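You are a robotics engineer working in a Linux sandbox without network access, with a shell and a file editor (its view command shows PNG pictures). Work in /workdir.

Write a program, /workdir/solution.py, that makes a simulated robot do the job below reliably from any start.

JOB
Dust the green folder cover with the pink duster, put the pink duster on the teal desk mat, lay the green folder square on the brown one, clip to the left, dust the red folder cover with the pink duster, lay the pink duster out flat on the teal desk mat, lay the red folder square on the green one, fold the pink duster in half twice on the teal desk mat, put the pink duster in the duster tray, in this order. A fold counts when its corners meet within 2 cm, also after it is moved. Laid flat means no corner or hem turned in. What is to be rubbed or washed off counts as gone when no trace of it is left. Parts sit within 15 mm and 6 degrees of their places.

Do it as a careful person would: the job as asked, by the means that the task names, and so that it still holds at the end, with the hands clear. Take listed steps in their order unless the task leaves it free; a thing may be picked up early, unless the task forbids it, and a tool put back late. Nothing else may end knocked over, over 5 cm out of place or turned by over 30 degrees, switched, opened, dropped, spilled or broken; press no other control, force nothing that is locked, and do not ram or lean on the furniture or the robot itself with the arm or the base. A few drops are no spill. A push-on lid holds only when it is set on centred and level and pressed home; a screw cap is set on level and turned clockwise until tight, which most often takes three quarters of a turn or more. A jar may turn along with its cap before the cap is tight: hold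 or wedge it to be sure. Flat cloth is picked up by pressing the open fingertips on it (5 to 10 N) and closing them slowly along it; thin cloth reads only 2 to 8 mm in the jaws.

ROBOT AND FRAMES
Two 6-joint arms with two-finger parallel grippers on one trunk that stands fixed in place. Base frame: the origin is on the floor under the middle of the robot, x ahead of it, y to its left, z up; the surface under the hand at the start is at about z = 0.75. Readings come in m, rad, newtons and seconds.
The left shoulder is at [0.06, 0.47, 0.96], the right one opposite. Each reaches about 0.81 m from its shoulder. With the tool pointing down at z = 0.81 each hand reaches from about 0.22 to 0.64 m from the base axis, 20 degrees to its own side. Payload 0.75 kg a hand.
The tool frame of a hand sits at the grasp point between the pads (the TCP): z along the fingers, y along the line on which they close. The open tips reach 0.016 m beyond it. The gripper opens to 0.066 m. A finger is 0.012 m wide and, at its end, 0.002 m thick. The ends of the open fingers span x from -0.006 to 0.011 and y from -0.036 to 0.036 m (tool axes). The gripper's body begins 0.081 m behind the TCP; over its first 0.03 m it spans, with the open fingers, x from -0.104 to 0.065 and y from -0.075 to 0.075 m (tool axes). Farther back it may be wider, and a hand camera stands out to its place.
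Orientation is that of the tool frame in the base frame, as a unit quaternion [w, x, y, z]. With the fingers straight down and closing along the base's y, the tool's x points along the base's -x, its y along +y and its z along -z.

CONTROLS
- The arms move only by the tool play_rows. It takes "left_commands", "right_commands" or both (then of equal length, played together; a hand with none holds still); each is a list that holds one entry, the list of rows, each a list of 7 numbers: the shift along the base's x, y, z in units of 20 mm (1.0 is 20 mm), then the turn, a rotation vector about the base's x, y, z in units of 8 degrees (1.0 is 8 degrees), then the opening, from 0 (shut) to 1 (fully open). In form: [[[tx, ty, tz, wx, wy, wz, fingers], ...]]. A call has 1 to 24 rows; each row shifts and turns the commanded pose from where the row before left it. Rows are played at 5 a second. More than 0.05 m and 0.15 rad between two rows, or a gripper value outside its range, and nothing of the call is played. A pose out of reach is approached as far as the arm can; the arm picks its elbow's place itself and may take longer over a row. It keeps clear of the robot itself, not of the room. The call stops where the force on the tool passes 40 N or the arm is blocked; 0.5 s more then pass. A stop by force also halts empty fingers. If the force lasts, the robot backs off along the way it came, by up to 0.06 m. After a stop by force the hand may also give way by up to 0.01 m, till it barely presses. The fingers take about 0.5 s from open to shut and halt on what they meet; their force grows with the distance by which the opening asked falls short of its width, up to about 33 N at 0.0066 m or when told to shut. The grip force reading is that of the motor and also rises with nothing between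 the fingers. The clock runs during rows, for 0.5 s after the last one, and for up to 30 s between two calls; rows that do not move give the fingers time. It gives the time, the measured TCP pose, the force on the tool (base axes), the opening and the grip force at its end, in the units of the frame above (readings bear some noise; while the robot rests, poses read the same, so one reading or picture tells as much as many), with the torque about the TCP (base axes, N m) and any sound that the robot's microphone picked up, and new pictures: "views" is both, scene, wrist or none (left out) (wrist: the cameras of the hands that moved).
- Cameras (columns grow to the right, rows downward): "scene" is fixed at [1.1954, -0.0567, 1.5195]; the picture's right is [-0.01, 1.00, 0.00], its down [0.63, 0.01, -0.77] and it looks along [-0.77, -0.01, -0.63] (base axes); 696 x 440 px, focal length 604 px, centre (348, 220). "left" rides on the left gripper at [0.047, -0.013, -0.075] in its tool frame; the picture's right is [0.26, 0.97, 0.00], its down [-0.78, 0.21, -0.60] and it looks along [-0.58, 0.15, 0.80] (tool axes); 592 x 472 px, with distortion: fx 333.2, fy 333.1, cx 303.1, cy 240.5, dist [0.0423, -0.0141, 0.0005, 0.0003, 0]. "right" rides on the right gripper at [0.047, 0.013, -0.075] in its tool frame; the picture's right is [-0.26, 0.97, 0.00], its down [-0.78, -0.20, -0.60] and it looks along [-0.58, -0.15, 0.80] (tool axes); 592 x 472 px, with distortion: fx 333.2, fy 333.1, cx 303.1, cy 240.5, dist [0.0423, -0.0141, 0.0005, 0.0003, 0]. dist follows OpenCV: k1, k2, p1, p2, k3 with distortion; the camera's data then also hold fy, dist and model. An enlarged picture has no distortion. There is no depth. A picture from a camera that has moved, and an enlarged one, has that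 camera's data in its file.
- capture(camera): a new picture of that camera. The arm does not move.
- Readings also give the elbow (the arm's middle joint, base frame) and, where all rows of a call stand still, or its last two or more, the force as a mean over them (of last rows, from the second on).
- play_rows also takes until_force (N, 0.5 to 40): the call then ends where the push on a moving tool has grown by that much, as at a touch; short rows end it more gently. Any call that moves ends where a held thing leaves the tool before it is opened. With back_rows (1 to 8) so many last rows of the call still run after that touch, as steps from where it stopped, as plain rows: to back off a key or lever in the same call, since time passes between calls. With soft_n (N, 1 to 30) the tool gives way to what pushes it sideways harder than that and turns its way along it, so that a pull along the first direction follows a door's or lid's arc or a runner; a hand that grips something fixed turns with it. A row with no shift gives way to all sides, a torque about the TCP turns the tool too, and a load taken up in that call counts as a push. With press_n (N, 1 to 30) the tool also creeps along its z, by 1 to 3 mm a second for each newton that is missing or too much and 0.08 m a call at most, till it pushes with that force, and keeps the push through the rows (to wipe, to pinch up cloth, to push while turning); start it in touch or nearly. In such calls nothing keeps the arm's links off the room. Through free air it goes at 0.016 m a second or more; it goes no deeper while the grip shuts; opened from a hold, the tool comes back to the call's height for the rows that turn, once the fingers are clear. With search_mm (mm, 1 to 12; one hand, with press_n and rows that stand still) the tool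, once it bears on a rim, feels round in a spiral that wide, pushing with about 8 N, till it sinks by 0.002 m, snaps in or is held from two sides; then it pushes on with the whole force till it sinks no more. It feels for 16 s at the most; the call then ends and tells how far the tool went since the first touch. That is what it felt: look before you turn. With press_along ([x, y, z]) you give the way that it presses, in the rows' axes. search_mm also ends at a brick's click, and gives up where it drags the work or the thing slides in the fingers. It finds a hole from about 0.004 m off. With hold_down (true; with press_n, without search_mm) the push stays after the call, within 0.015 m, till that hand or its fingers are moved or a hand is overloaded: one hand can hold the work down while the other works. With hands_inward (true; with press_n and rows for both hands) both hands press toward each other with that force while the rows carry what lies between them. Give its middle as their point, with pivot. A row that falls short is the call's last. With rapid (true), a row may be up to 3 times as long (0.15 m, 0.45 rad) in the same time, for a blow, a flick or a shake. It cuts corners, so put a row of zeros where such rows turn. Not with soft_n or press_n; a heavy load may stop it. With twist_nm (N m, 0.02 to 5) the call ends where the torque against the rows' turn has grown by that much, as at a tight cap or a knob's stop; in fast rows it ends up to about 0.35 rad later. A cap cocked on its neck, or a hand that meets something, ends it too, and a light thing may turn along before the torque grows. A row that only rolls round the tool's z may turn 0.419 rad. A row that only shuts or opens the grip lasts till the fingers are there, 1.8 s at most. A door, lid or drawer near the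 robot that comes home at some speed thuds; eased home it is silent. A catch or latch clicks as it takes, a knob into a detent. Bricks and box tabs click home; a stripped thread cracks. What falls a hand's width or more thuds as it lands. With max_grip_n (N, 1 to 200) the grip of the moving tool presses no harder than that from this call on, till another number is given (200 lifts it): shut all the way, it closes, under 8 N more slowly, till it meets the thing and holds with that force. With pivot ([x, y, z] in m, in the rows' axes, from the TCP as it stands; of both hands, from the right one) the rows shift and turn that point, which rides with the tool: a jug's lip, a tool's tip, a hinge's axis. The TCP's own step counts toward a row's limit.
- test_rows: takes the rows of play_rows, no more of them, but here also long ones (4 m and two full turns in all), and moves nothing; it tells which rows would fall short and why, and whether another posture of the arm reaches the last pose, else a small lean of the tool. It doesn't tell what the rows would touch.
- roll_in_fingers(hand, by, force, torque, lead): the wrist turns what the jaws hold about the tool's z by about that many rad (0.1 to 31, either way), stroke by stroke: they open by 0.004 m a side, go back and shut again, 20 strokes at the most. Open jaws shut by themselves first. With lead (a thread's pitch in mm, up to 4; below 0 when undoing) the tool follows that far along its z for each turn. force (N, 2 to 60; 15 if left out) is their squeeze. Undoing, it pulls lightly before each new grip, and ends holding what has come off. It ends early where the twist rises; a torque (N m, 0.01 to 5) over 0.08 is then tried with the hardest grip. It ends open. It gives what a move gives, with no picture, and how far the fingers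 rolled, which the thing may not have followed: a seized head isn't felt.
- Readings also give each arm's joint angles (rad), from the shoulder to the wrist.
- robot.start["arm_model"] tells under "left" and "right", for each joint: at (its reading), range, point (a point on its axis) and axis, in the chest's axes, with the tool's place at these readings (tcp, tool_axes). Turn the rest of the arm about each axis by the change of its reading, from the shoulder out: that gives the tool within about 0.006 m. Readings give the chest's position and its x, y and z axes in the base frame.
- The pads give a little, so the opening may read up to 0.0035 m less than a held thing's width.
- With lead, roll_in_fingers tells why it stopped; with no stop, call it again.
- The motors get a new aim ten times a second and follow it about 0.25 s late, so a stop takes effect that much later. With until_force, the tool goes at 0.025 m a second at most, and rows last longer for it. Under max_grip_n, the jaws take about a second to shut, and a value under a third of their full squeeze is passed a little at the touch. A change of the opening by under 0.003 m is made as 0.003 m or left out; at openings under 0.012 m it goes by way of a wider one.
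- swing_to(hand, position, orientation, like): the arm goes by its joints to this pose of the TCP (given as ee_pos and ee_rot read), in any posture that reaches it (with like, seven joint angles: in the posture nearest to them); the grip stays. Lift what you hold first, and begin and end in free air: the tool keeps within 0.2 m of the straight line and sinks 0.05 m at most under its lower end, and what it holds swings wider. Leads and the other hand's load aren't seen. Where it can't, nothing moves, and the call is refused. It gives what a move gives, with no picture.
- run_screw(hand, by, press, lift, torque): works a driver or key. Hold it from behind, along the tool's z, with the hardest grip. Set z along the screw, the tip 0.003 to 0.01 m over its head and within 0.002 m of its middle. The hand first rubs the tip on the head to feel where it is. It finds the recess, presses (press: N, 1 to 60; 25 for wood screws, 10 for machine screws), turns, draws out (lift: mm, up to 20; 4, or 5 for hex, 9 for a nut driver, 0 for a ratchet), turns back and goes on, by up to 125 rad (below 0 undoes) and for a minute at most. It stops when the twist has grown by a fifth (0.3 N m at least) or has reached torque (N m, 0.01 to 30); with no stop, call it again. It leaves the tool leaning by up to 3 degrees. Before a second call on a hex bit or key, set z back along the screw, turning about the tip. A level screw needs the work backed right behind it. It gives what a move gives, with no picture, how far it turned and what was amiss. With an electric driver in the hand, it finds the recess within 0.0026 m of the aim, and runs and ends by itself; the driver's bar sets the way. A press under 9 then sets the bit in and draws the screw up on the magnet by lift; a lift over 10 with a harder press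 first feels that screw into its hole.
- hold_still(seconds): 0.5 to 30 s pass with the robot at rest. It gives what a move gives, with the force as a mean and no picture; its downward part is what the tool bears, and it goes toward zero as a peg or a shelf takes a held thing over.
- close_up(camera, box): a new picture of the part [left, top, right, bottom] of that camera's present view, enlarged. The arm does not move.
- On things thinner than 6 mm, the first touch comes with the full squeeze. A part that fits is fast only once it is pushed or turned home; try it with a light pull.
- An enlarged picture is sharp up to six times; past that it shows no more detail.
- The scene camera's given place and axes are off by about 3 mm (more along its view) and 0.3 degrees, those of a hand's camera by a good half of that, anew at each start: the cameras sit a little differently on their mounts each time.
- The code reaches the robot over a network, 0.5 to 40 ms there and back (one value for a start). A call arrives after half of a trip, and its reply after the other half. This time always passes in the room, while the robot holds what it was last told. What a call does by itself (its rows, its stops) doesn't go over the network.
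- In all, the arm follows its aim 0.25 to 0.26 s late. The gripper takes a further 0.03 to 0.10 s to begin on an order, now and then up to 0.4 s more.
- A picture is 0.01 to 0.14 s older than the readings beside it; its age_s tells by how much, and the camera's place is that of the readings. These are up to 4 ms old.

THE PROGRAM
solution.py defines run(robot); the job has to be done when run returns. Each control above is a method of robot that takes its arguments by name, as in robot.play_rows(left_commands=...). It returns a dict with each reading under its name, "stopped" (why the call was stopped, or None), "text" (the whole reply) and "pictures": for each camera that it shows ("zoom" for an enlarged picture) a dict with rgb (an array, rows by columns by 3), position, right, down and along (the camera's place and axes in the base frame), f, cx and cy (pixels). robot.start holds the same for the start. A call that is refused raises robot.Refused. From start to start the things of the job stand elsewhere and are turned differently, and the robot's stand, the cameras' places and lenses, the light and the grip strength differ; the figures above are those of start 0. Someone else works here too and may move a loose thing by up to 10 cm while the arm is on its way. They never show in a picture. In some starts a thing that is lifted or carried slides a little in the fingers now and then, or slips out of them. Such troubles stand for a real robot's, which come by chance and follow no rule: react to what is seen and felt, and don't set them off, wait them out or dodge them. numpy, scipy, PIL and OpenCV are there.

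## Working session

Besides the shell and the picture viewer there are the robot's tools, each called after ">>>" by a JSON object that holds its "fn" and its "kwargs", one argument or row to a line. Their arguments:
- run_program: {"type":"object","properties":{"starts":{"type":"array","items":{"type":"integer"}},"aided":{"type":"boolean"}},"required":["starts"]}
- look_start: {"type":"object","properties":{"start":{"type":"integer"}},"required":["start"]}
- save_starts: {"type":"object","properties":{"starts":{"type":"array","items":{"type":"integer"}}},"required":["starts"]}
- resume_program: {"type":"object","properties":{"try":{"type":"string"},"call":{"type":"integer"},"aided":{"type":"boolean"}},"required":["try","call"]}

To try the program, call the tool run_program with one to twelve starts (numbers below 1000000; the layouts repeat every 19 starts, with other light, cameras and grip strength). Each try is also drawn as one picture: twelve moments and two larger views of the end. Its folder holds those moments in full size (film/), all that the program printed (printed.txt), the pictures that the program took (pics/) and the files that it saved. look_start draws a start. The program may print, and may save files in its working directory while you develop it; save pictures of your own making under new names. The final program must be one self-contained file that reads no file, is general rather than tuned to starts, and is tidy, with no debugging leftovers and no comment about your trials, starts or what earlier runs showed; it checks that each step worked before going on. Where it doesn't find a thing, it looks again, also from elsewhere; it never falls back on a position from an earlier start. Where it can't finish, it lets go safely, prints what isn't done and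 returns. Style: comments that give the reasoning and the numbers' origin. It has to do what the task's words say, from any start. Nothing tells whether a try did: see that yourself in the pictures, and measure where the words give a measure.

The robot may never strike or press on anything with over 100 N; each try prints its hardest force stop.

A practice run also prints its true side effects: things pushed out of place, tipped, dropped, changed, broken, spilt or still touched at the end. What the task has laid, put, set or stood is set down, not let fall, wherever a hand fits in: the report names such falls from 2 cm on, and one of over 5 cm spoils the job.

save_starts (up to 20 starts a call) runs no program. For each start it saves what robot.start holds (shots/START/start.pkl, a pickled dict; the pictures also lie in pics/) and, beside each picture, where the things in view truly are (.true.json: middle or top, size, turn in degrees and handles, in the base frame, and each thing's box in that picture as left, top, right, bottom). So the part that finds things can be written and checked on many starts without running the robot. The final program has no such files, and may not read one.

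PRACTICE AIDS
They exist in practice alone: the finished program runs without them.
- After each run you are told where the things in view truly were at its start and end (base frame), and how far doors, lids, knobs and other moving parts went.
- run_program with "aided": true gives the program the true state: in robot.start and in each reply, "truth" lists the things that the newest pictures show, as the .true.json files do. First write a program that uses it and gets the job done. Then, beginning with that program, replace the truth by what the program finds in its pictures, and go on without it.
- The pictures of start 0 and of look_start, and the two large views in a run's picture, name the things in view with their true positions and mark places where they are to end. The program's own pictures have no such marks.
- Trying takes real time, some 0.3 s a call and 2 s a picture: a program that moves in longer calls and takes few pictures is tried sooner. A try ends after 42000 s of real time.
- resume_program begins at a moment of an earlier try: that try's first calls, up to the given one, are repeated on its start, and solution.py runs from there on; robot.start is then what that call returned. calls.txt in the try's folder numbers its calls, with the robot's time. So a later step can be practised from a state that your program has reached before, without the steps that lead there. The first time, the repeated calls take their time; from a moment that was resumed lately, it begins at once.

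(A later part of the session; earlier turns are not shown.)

View /workdir/tmp/a.png

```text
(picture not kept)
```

```bash
cd /workdir && sed -n '/### lay the red/,$p' runs/017_start2030/trace.txt | cut -c1-220 | grep -v -E "^ |^push|^park|Traceback" | head -40
```

```text
### lay the red folder on the green one
## find from_scene red [442 293 799] -1.9 0.98
slide_out:1284 t=465.8 l [390 445 992] e=[-7 0 -7] ln=1 F=[-5 -1 -2] w=65.7 g=0  
slide_out:1284 t=465.8 r [388 141 808] e=[1 -10 -6] ln=54 F=[-5 -8 5] w=65.7 g=0  
# moved? red [0 0 0] 0.86
slide_out:1288 t=467.1 r [388 169 794] e=[1 -10 -8] ln=55 F=[-6 -10 5] w=65.7 g=0  
slide_out:1289 t=468.1 r [389 181 789] e=[3 -11 -8] ln=56 F=[-7 -12 4] w=65.7 g=0  
slide_out:1294 t=482.1 r [382 118 799] e=[-2 -4 -18] ln=55 F=[6 10 -7] w=65.7 g=0  
## find from_scene red [442 266 799] -3.9 0.98
## find from_scene green [426 -430 792] 2.7 0.88
pick:1301 t=491.4 r [408 91 841] e=[5 -2 2] ln=55 F=[0 -1 3] w=59.6 g=0  
# moved? red [0 0 0] 0.85
pick:1304 t=492.6 r [408 120 810] e=[2 -7 -5] ln=55 F=[-6 -8 4] w=59.6 g=0  
pick:1305 t=493.9 r [421 155 793] e=[3 -9 -6] ln=55 F=[-7 -9 4] w=59.6 g=0  
pick:1306 t=495.0 r [421 173 781] e=[2 -9 -8] ln=55 F=[-9 -12 6] w=59.6 g=0  
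pick:1313 t=498.6 r [419 192 859] e=[-3 -5 -23] ln=68 F=[5 8 -5] w=1.3 g=32  
<run_path>.Failed: the red folder is not in the jaws

let_go_saf:1449 t=500.5 l [155 218 1063] e=[-2 1 -10] ln=2 F=[1 0 -5] w=65.7 g=0  
let_go_saf:1449 t=502.6 r [401 122 845] e=[-3 -2 -20] ln=68 F=[7 10 -6] w=50.2 g=0 q4=2.1 heard: thud
### lay the red folder on the green one
## find from_scene red [441 275 799] -4.8 0.99
slide_out:1284 t=512.6 l [401 426 995] e=[-3 -2 -4] ln=1 F=[-6 0 -2] w=65.7 g=0  
slide_out:1284 t=512.6 r [382 126 809] e=[3 -10 -5] ln=54 F=[-4 -6 5] w=65.1 g=0  
# moved? red [0 0 0] 0.86
slide_out:1288 t=513.9 r [381 153 794] e=[3 -10 -6] ln=55 F=[-4 -6 6] w=65.1 g=0  
slide_out:1289 t=514.8 r [382 165 787] e=[3 -11 -7] ln=55 F=[-6 -10 6] w=65.1 g=0  
slide_out:1294 t=528.2 r [370 101 801] e=[-3 -5 -14] ln=55 F=[4 9 -7] w=65.1 g=0 q4=1.7 
## find from_scene red [441 274 799] -4.9 0.98
## find from_scene green [426 -430 792] 2.7 0.88
pick:1301 t=537.5 r [405 96 840] e=[4 -6 1] ln=55 F=[1 1 2] w=59.0 g=0  
# moved? red [0 0 0] 0.85
pick:1304 t=538.7 r [405 129 810] e=[0 -10 -6] ln=54 F=[-7 -9 5] w=59.0 g=0  
pick:1305 t=540.0 r [418 167 793] e=[1 -9 -7] ln=56 F=[-8 -11 5] w=59.0 g=0  
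pick:1306 t=541.0 r [422 180 781] e=[2 -11 -9] ln=55 F=[-9 -12 5] w=59.0 g=0  
pick:1313 t=544.6 r [420 199 859] e=[0 -8 -24] ln=68 F=[4 5 -4] w=1.3 g=32  
<run_path>.Failed: the red folder is not in the jaws

let_go_saf:1449 t=546.5 l [160 221 1066] e=[-1 2 -8] ln=1 F=[-1 1 -4] w=65.7 g=0  
let_go_saf:1449 t=548.6 r [398 128 845] e=[-5 -3 -20] ln=68 F=[6 10 -5] w=50.2 g=0 q4=2.1 heard: thud
```

```bash
cd /workdir && for d in runs/017_* ; do echo -n "${d##*start} cloth g=$(grep -m1 -E '^hold_aside.* r ' $d/trace.txt | grep -o 'g=[0-9]*' | cut -c3-) "; grep -E "^(pick:131[39]|carry_over|put:13[0-9]*)" $d/trace.txt | awk '{f=$1; sub(/:.*/,"",f); for(i=1;i<=NF;i++){if($i~/^w=/)w=substr($i,3); if($i~/^g=/)g=substr($i,3)}; if (w+0<25) printf "%s%s/%s ", (f=="pick"&&p!="pick")?"| ":"", w,g; p=f}'; echo; done; grep -h -E "^## (raised|carried)" runs/016_*/trace.txt | sed -E 's/ (grey|brown|tray).*//' | cut -c4-70 | tr '\n' '|' | cut -c1-1800
```

```text
2015 cloth g=10 | 14.4/25 13.7/25 14.0/25 14.0/25 14.0/25 13.7/25 | 14.4/23 13.7/21 14.4/23 14.4/23 13.7/21 
2016 cloth g=8 
2017 cloth g=9 | 14.5/17 15.2/20 15.8/20 15.8/20 14.2/17 | 14.9/20 14.5/19 15.5/22 15.5/21 15.5/21 13.9/17 
2021 cloth g=33 
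2022 cloth g=10 | 14.0/30 13.7/30 14.2/30 14.2/30 14.0/30 | 14.4/29 13.8/28 14.3/29 14.3/29 14.0/30 
2024 cloth g=29 | 14.6/33 13.4/30 13.9/32 13.9/32 13.6/30 | 14.6/34 13.7/31 14.2/32 14.2/33 14.2/33 13.7/32 
2025 cloth g=7 | 17.2/22 13.8/20 14.5/21 14.5/21 17.0/23 | 16.4/17 13.8/23 14.1/23 15.0/23 16.4/23 
2026 cloth g=10 | 14.6/26 13.7/26 15.3/26 15.3/26 13.9/26 | 14.7/25 14.0/22 14.7/25 14.7/24 14.0/22 
2027 cloth g=33 | 15.4/24 14.0/20 15.1/25 14.9/23 14.0/21 | 15.4/31 13.8/25 14.3/28 14.3/27 14.0/26 
2028 cloth g=5 | 13.9/25 14.6/25 14.6/25 14.6/25 13.9/25 | 14.3/19 14.6/20 0.0/19 | 0.0/19 0.0/19 0.0/18 
2030 cloth g=32 | 14.3/32 13.4/32 14.5/32 14.1/32 13.0/31 | 1.3/32 1.3/32 1.5/32 1.3/33 
2031 cloth g=6 | 15.1/20 14.2/18 15.4/21 14.8/19 14.2/18 | 15.4/20 14.2/18 15.9/22 14.8/19 14.5/19 
raised green[453 236 837]-1/15 red f[447 276 792]-2/0|carried green[475 -467 893]2/26|raised red f[452 252 821]-2/14|carried green[476 -430 785]1/0 red f[470 -469 887]1/29|raised green[447 265 830]5/12 red f[443 300 792]3/0|carried green[478 -456 888]7/26|raised red f[382 299 794]-15/1|raised green[472 252 839]3/17 red f[464 299 792]1/0|carried green[470 -461 898]5/27|raised red f[388 327 818]25/13|carried green[476 -428 785]1/0 red f[398 -443 907]33/24|raised green[396 137 842]2/18 red f[389 179 792]-2/0|carried green[421 -562 911]4/21|raised red f[393 156 829]-3/19|carried green[428 -525 785]1/0 red f[427 -573 918]4/22|raised green[410 172 843]5/19 red f[403 214 792]-1/0|carried green[421 -513 930]2/19|raised red f[405 193 829]-2/18|carried green[434 -473 785]0/0 red f[422 -506 933]2/19|raised green[411 149 837]-2/15 red f[414 196 792]-2/0|carried green[429 -563 894]3/23|raised red f[413 165 823]-5/15|carried green[428 -526 785]1/0 red f[426 -565 910]3/23|raised green[455 155 829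]7/12 red f[450 191 792]5/0|carried green[434 -562 873]1/30|raised green[392 83 840]2/17 red f[387 127 792]0/0|carried green[433 -609 896]1/22|raised red f[387 104 824]-2/16|carried green[432 -574 785]1/0 red f[432 -608 896]1/25|raised green[512 214 829]1/12 red f[504 285 792]-1/0|carried green[469 -470 865]5/31|raised green[502 232 836]-1/15 red f[500 284 792]-1/0|carried green[542 -477 891]-3/26|raised green[456 209 838]6/16 red f[443 249 792]2/0|carried green[478 -524 895]-1/28|raised red f[447 231 824]1/16|carried green[483 -475 785]1/0 red f[479 -518 908]0/24|
```

```bash
cd /workdir && for s in 2026 2015; do echo == $s; sed -n '/### lay the red/,/### fold/p' runs/017_start$s/trace.txt | sed -n '/^carry_over/,$p' | grep -E "^(carry|put|## find|# spine|# moved|push:126[23])" | cut -c1-110; done; grep -B8 -A1 "force on the tool passed" runs/017_start2024/trace.txt | head -12 | cut -c1-130
```

```text
== 2026
carry_over:1323 t=431.8 r [472 -564 950] e=[-3 0 0] ln=71 F=[-6 6 -3] w=14.7 g=25  
# moved? green [0 -1 0] 0.45
put:1332 t=433.1 r [474 -567 913] e=[-4 -3 2] ln=70 F=[-3 2 -1] w=14.7 g=24  
put:1334 t=434.6 r [475 -566 878] e=[-3 -5 6] ln=71 F=[1 -2 2] w=14.0 g=22  
put:1341 t=436.6 r [476 -574 811] e=[-3 -3 8] ln=57 F=[1 -1 2] w=57.1 g=2  
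put:1349 t=439.2 r [475 -626 909] e=[-4 5 -10] ln=58 F=[1 0 -8] w=57.1 g=0  
# moved? green [0 -1 0] 0.35
## find from_scene red [388 -428 806] -50.2 0.84
# spine -3
push:1262 t=458.7 r [528 -499 798] e=[-10 -8 4] ln=1 F=[-13 -3 6] w=0.0 g=18  
push:1263 t=459.7 r [535 -489 799] e=[-9 -9 2] ln=0 F=[-8 -2 1] w=0.0 g=18  
## find from_scene red [437 -343 806] -14.6 0.98
# spine 0
push:1262 t=476.8 r [350 -292 797] e=[-7 -1 3] ln=1 F=[5 5 -4] w=0.0 g=20  
push:1263 t=477.6 r [349 -294 797] e=[-6 1 5] ln=0 F=[5 6 -2] w=0.0 g=20  
## find from_scene red [453 -415 806] 4.7 0.95
# spine 0
push:1262 t=493.3 r [288 -427 801] e=[-12 -1 7] ln=1 F=[-9 0 6] w=65.7 g=0  
push:1263 t=494.1 r [294 -427 800] e=[-13 -1 7] ln=0 F=[-9 0 8] w=65.8 g=0  
## find from_scene red [480 -411 806] 5.0 0.9
# spine 0
push:1262 t=511.5 r [560 -295 793] e=[-12 7 -8] ln=1 F=[12 6 -3] w=0.0 g=20  
push:1263 t=512.5 r [563 -308 796] e=[-13 4 -13] ln=1 F=[5 4 -5] w=0.0 g=20  
## find from_scene red [473 -437 806] 0.3 0.87
# spine 0
push:1262 t=529.2 r [293 -438 801] e=[-12 -2 6] ln=0 F=[-7 -1 2] w=65.8 g=0  
push:1263 t=529.9 r [299 -437 801] e=[-13 -1 7] ln=0 F=[-10 -1 7] w=65.7 g=0  
## find from_scene red [486 -435 806] 0.7 0.84
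# spine 0
== 2015
carry_over:1323 t=394.9 r [462 -539 948] e=[-2 2 -3] ln=71 F=[-6 5 -3] w=14.4 g=23  
# moved? green [1 21 0] 0.66
## find follow green [476 -389 792] 0.2 0.68
put:1332 t=396.5 r [464 -525 915] e=[-2 -2 1] ln=70 F=[0 -2 -2] w=14.4 g=23  
put:1334 t=398.2 r [465 -522 878] e=[-2 -4 4] ln=71 F=[0 -2 0] w=13.7 g=21  
put:1341 t=400.1 r [463 -530 824] e=[-3 -1 20] ln=59 F=[-7 -3 22] w=53.4 g=0  
put:1349 t=402.7 r [463 -584 924] e=[-3 5 -9] ln=57 F=[0 1 -4] w=57.3 g=0  
# moved? green [-1 -12 0] 0.53
## find follow green [476 -401 792] 0.4 0.53
## find from_scene red [462 -469 806] 8.9 0.97
# spine -32
push:1262 t=420.4 r [416 -534 798] e=[-3 -6 1] ln=0 F=[6 -5 1] w=0.0 g=19  
push:1263 t=421.1 r [415 -525 798] e=[-5 -5 -1] ln=1 F=[6 -3 -4] w=0.0 g=19  
## find from_scene red [466 -384 806] 0.9 0.93
# spine 0
push:1263 t=437.7 r [284 -386 802] e=[-10 -1 4] ln=1 F=[-10 -2 5] w=65.9 g=0  
## find from_scene red [468 -382 806] 1.5 0.93
# spine 0
push:1263 t=454.6 r [544 -263 793] e=[-7 4 -9] ln=1 F=[14 8 -2] w=0.0 g=19  
## find from_scene red [467 -383 806] 1.3 0.92
# spine 0
push:1262 t=470.1 r [543 -266 797] e=[-10 1 -12] ln=1 F=[12 7 -4] w=0.0 g=20  
push:1263 t=470.9 r [545 -269 802] e=[-11 3 -13] ln=0 F=[12 7 -4] w=0.0 g=19  
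## find from_scene red [468 -386 806] 0.7 0.91
# spine 0
pinch:829 t=236.9 l [318 -111 779] e=[-4 2 -8] ln=15 F=[1 -2 2] w=31.4 g=0  
pinch:829 t=236.9 r [319 -365 779] e=[4 4 11] ln=9 F=[1 1 3] w=31.8 g=0  
pinch:830 t=238.0 l [318 -110 761] e=[-3 2 -7] ln=15 F=[0 -2 2] w=31.4 g=0  
pinch:830 t=238.0 r [317 -367 760] e=[3 3 11] ln=9 F=[-1 2 2] w=31.8 g=0  
# off down left [0 1 3] w 31.4
# off down right [-1 -1 3] w 31.8
pinch:835 t=240.4 l [315 -113 758] e=[0 0 0] ln=16 F=[-1 1 8] w=7.7 g=9  stopped in row 7 (right hand): the held thing left the to
pinch:835 t=240.4 r [318 -367 758] e=[0 0 0] ln=9 F=[-2 0 8] w=8.2 g=0  stopped in row 7 (right hand): the held thing left the too
pinch:835 t=241.5 l [320 -114 765] e=[0 0 0] ln=16 F=[-1 2 1] w=2.4 g=34  stopped in row 3 (right hand): the force on the tool pas
pinch:835 t=241.5 r [320 -367 759] e=[0 0 0] ln=10 F=[-9 -1 33] w=2.5 g=33  stopped in row 3 (right hand): the force on the tool p
Traceback (most recent call last):
--
```

```bash
cd /workdir; ls; wc -l dev/m_*.py solution.py
```

```text
__pycache__
dev
pics
runs
shots
solution.py
start0
tmp
    65 dev/m_dbg.py
   869 dev/m_job.py
    76 dev/m_kin.py
   182 dev/m_move.py
   296 dev/m_see.py
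  1489 solution.py
  2977 total
```

```bash
cd /workdir; cat dev/m_kin.py dev/m_move.py
```

```text
import copy
import re

import numpy as np
import cv2
from scipy import ndimage, optimize
from scipy.spatial.transform import Rotation

LEFT, RIGHT = "left", "right"
X, Y, Z = np.eye(3)
TIP = 0.016             # the fingertips lie this far beyond the TCP
JAW = 0.066             # full opening

# Link lengths and joint ranges as given in robot.start["arm_model"].
SHOULDER = {LEFT: np.array([0.06, 0.47, 0.96]), RIGHT: np.array([0.06, -0.47, 0.96])}
UPPER_ARM, FOREARM, HAND = 0.3059, 0.3000, 0.1997
UPPER_ARM_AT_ZERO = 1.3747          # elevation of the upper arm when its joint reads zero
JOINT_LOW = np.array([-3.05, -1.81, 0.035, -3.05, -1.83, -3.05])
JOINT_HIGH = np.array([3.05, 1.22, 3.10, 3.05, 2.19, 3.05])
LINK_TO_TOOL = np.array([[0.0, 0, 1], [0, 1, 0], [-1, 0, 0]])
WRIST_REACH = 0.590                 # short of the stretched arm (0.606), where it cannot be steered
DOWN = np.diag([-1.0, 1.0, -1.0])   # fingers down, closing along y


def vec(*values):
    return np.array(values, float)


def unit(v):
    return np.asarray(v, float) / np.linalg.norm(v)


def turn(axis, angle):
    return Rotation.from_rotvec(np.asarray(axis, float) * angle).as_matrix()


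def turn_between(a, b):
    """Rotation vector, in base axes, that takes orientation a to b."""
    return Rotation.from_matrix(b @ a.T).as_rotvec()


def spare_reach(to_wrist):
    """How much farther from the shoulder the wrist could go before the arm is stretched or the
    upper arm comes down to its stop; near there it sinks by 1 rad for each 0.14 m."""
    distance = np.linalg.norm(to_wrist, axis=-1)
    elevation = np.arcsin(to_wrist[..., 2] / distance) + np.arccos(np.minimum(distance / (UPPER_ARM + FOREARM), 1))
    return np.minimum(WRIST_REACH - distance, 0.14 * (elevation - 0.20))


def forward(side, q):
    """TCP, tool axes and Jacobian for joint angles in the right arm's sense."""
    yaw = turn(Z, q[0])
    upper = yaw @ turn(Y, q[1] - UPPER_ARM_AT_ZERO)
    fore = yaw @ turn(Y, q[1] + q[2] - np.pi / 2)
    link = fore @ turn(X, q[3]) @ turn(Y, q[4])
    shoulder = SHOULDER[side]
    elbow = shoulder + UPPER_ARM * upper[:, 0]
    wrist = elbow + FOREARM * fore[:, 0]
    tcp = wrist + HAND * link[:, 0]
    axes = [Z, yaw[:, 1], yaw[:, 1], fore[:, 0], link[:, 1], link[:, 0]]
    points = [shoulder, shoulder, elbow, wrist, wrist, wrist]
    jacobian = np.array([np.r_[np.cross(a, tcp - p), a] for a, p in zip(axes, points)]).T
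    return tcp, link @ turn(X, q[5]) @ LINK_TO_TOOL, jacobian


def inverse(side, tcp, rot):
    """Joint angles with the elbow up and the wrist bent downward."""
    to_wrist = tcp - HAND * rot[:, 2] - SHOULDER[side]
    length = min(np.linalg.norm(to_wrist), UPPER_ARM + FOREARM - 1e-6)
    slope = np.arctan2(to_wrist[2], np.hypot(*to_wrist[:2]))
    upper = slope + np.arccos((UPPER_ARM**2 + length**2 - FOREARM**2) / (2 * UPPER_ARM * length))
    fore = slope - np.arccos((FOREARM**2 + length**2 - UPPER_ARM**2) / (2 * FOREARM * length))
    yaw = np.arctan2(to_wrist[1], to_wrist[0])
    wrist = (turn(Z, yaw) @ turn(Y, -fore)).T @ rot @ LINK_TO_TOOL.T
    pitch = UPPER_ARM_AT_ZERO - upper
    return np.r_[yaw, pitch, np.pi / 2 - pitch - fore, Rotation.from_matrix(wrist).as_euler("XYX")]


# ----------------------------------------------------------------------------- moving

ROW_SHIFT, ROW_TURN = 0.020, np.radians(8)      # units of a row
MAX_SHIFT, MAX_TURN = 0.045, 0.14               # per row, just under the robot's limits
ROWS_PER_CALL = 24
EMPTY = 0.0007                                  # shut jaws read up to 0.3 mm when empty, 1.2 mm or more on cloth


class Failed(Exception):
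    """A step did not come out as it should."""


class Slipped(Failed):
    pass


class Blocked(Failed):
    pass


def pointing(yaw=0.0, lean=0.0, toward=0.0):
    """Fingers down, closing along y turned by yaw, the tips leaning toward an azimuth (degrees)."""
    azimuth = np.radians(toward)
    axis = vec(np.sin(azimuth), -np.cos(azimuth), 0)
    return turn(axis, np.radians(lean)) @ turn(Z, np.radians(yaw)) @ DOWN


class Path:
    """Poses of the point between the fingertips, one for each row."""

    def __init__(self, hand):
        self.hand, self.side = hand, hand.side
        self.tip, self.rot, self.grip = hand.aim, hand.aim_rot, hand.grip
        self.poses = []

    def to(self, tip=None, rot=None, grip=None, step=MAX_SHIFT, rows=1):
        tip = self.tip if tip is None else np.array(tip, float)
        rot = self.hand.within_reach(tip, self.rot if rot is None else rot)
        grip = self.grip if grip is None else grip
        shift, rotation = tip - self.tip, turn_between(self.rot, rot)
        rows = int(np.ceil(max(rows, np.linalg.norm(shift) / step, np.linalg.norm(rotation) / 0.11) - 1e-6))
        for share in np.arange(1, rows + 1) / rows:
            place = self.tip + share * shift
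            self.poses.append((place, self.hand.within_reach(place, turn(rotation, share) @ self.rot),
                               self.grip + share * (grip - self.grip)))
        self.tip, self.rot, self.grip = tip, rot, grip
        return self

    def by(self, shift, **how):
        return self.to(self.tip + shift, **how)


class Hand:
    """One arm: where it is, and its aim, which the soft joints follow only roughly.
    Both are true poses, that is the readings corrected by the hand's tilt and shift."""

    def __init__(self, robot, side):
        self.robot, self.side = robot, side
        self.tilt, self.shift, self.gain = np.eye(3), np.zeros(3), 1.0
        self.calibrated = self.holding = False
        outward = 1 if side == LEFT else -1
        self.park, self.park_rot, self.park_joints = vec(0.16, 0.22 * outward, 1.02), pointing(-70 * outward), None
        self.read(robot.start)
        self.aim, self.aim_rot, self.grip = self.tip, self.rot, min(self.width, JAW)

    def read(self, reply):
        w, x, y, z = reply[self.side + "_ee_rot"]
        self.rot = self.tilt @ Rotation.from_quat([x, y, z, w]).as_matrix()
        self.tip = reply[self.side + "_ee_pos"] + self.shift + TIP * self.rot[:, 2]
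        self.picture = reply.get("pictures", {}).get(self.side)
        self.force = np.array(reply.get(self.side + "_mean force") or reply[self.side + "_force"])
        self.width, self.joints = reply[self.side + "_gripper_width"], np.array(reply[self.side + "_joint angles"])

    @property
    def tcp(self):
        return self.tip - TIP * self.rot[:, 2]

    def view(self):
        """What the hand's camera sees now."""
        if self.picture is None:
            self.picture = self.robot.capture(camera=self.side)["pictures"][self.side]
        return View(self.picture, self.gain, self.side).corrected(self.tilt, self.tcp - self.shift, self.shift)

    def correct(self, rotation, shift):
        """Take note that the hand truly stands turned about its TCP and shifted by this much more."""
        self.tip = self.tip + shift + TIP * (rotation @ self.rot - self.rot)[:, 2]
        self.aim = self.aim + shift + TIP * (rotation @ self.aim_rot - self.aim_rot)[:, 2]
        self.rot, self.aim_rot = rotation @ self.rot, rotation @ self.aim_rot
        self.tilt, self.shift = rotation @ self.tilt, self.shift + shift

    def within_reach(self, tip, rot, axis=None, margin=0.0):
        """The orientation, leant outward (about axis, if given) no more than reaching the tip needs."""
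        to_tip = tip - self.shift - SHOULDER[self.side]
        best = np.cross(rot[:, 2], to_tip)
        axis = unit(best) if axis is None else unit(axis) * np.sign(axis @ best)
        leant = Rotation.from_rotvec(np.outer(np.radians(np.arange(0, 75, 0.5)), axis)).as_matrix() @ rot
        spare = spare_reach(to_tip - TIP * leant[:, :, 2] - HAND * leant[:, :, 2] @ self.tilt)
        good = np.flatnonzero(spare >= margin)
        return leant[good[0] if len(good) else spare.argmax()]

    def path(self):
        return Path(self)

    def rows(self, poses):
        rows, tcp, rot = [], self.aim - TIP * self.aim_rot[:, 2], self.aim_rot
        for tip, next_rot, grip in poses:
            shift, rotation = tip - TIP * next_rot[:, 2] - tcp, turn_between(rot, next_rot)
            shift *= min(1, 0.0499 / max(np.linalg.norm(shift), 1e-9))
            rotation *= min(1, 0.149 / max(np.linalg.norm(rotation), 1e-9))
            rows.append([*(shift / ROW_SHIFT).tolist(), *(rotation @ self.tilt / ROW_TURN).tolist(), float(np.clip(grip / JAW, 0, 1))])
            tcp, rot = tcp + shift, turn(rotation, 1) @ rot
        return rows, tcp + TIP * rot[:, 2], rot

    def settle(self):
        """At the parking place: after a stop the aim is only roughly known, and the wrist may have
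        flipped over. A swing by the joints to the same pose puts both right."""
        if self.park_joints is None:
            self.park_joints = self.joints
        if np.linalg.norm(self.tip - self.park) > 0.011 or np.abs(self.joints - self.park_joints).max() > 0.4:
            x, y, z, w = Rotation.from_matrix(self.tilt.T @ self.park_rot).as_quat().tolist()
            position = self.park - TIP * self.park_rot[:, 2] - self.shift
            reply = self.robot.swing_to(hand=self.side, position=position.tolist(), orientation=[w, x, y, z], like=self.park_joints.tolist())
            self.read(reply)
            self.aim, self.aim_rot = self.park, self.park_rot
            trace(self, reply, {}) #D


def play(*paths, **options):
    """Follow the paths of one or both hands together. Goes on past a row that falls short of reach and
    past a shift of the load in the jaws; raises Slipped at a lost load and Blocked at any other stop."""
    length = max(len(path.poses) for path in paths)
    for path in paths:
        path.poses += [(path.tip, path.rot, path.grip)] * (length - len(path.poses))
    done = 0
    while done < length:
        count = min(ROWS_PER_CALL, length - done)
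        commands = {path.side + "_commands": [path.hand.rows(path.poses[done:done + count])[0]] for path in paths}
        # Pictures are wanted only at the end.
        wanted = {name: value for name, value in options.items() if name != "views" or done + count == length}
        reply = paths[0].hand.robot.play_rows(**commands, **wanted)
        stop = reply["stopped"] or ""
        short = dict(re.findall(r"(left|right) hand out of reach.*?row (\d+)", reply["text"]))
        count = min(count, max(map(int, [*short.values(), *re.findall(r"row (\d+)", stop)[:1]]), default=count)) or 1
        for path in paths:
            hand = path.hand
            hand.read(reply)
            aim = hand.rows(path.poses[done:done + count])[1:]
            hand.aim, hand.aim_rot = (hand.tip, hand.rot) if stop or hand.side in short else aim
            hand.grip = path.poses[done + count - 1][2]
            trace(hand, reply, options) #D
        done += count
        if any(path.hand.holding and path.hand.width < EMPTY for path in paths):
            raise Slipped("what was held slipped out of the fingers")
        if stop and "left the tool" not in stop:
            raise Blocked(stop)


def in_step(*moves, step=MAX_SHIFT, rows=1):
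    """Extend several paths, each given as (path, tip, rot), so that they arrive together."""
    for path, tip, rot in moves:
        rot = path.hand.within_reach(tip, path.rot if rot is None else rot)
        rows = max(rows, np.linalg.norm(tip - path.tip) / step, np.linalg.norm(turn_between(path.rot, rot)) / 0.11)
    for path, tip, rot in moves:
        path.to(tip, rot, rows=rows)


def steer(*goals, step=0.012, **options):
    """Move hands to goals, each (hand, tip, rot), aiming beyond them by as much as they now lag."""
    moves = [(hand.path(), tip + np.clip(hand.aim - hand.tip, -0.025, 0.025), hand.aim_rot @ hand.rot.T @ rot)
             for hand, tip, rot in goals]
    in_step(*moves, step=step)
    play(*[path for path, _, _ in moves], **options)


def travel(ends, offsets, step=0.025, **options):
    """Move hands together along the same offsets from their ends, each (hand, tip, rot)."""
    paths = [hand.path() for hand, _, _ in ends]
    for offset in offsets:
        in_step(*[(path, tip + offset, rot) for path, (_, tip, rot) in zip(paths, ends)], step=step)
    play(*paths, **options)
```

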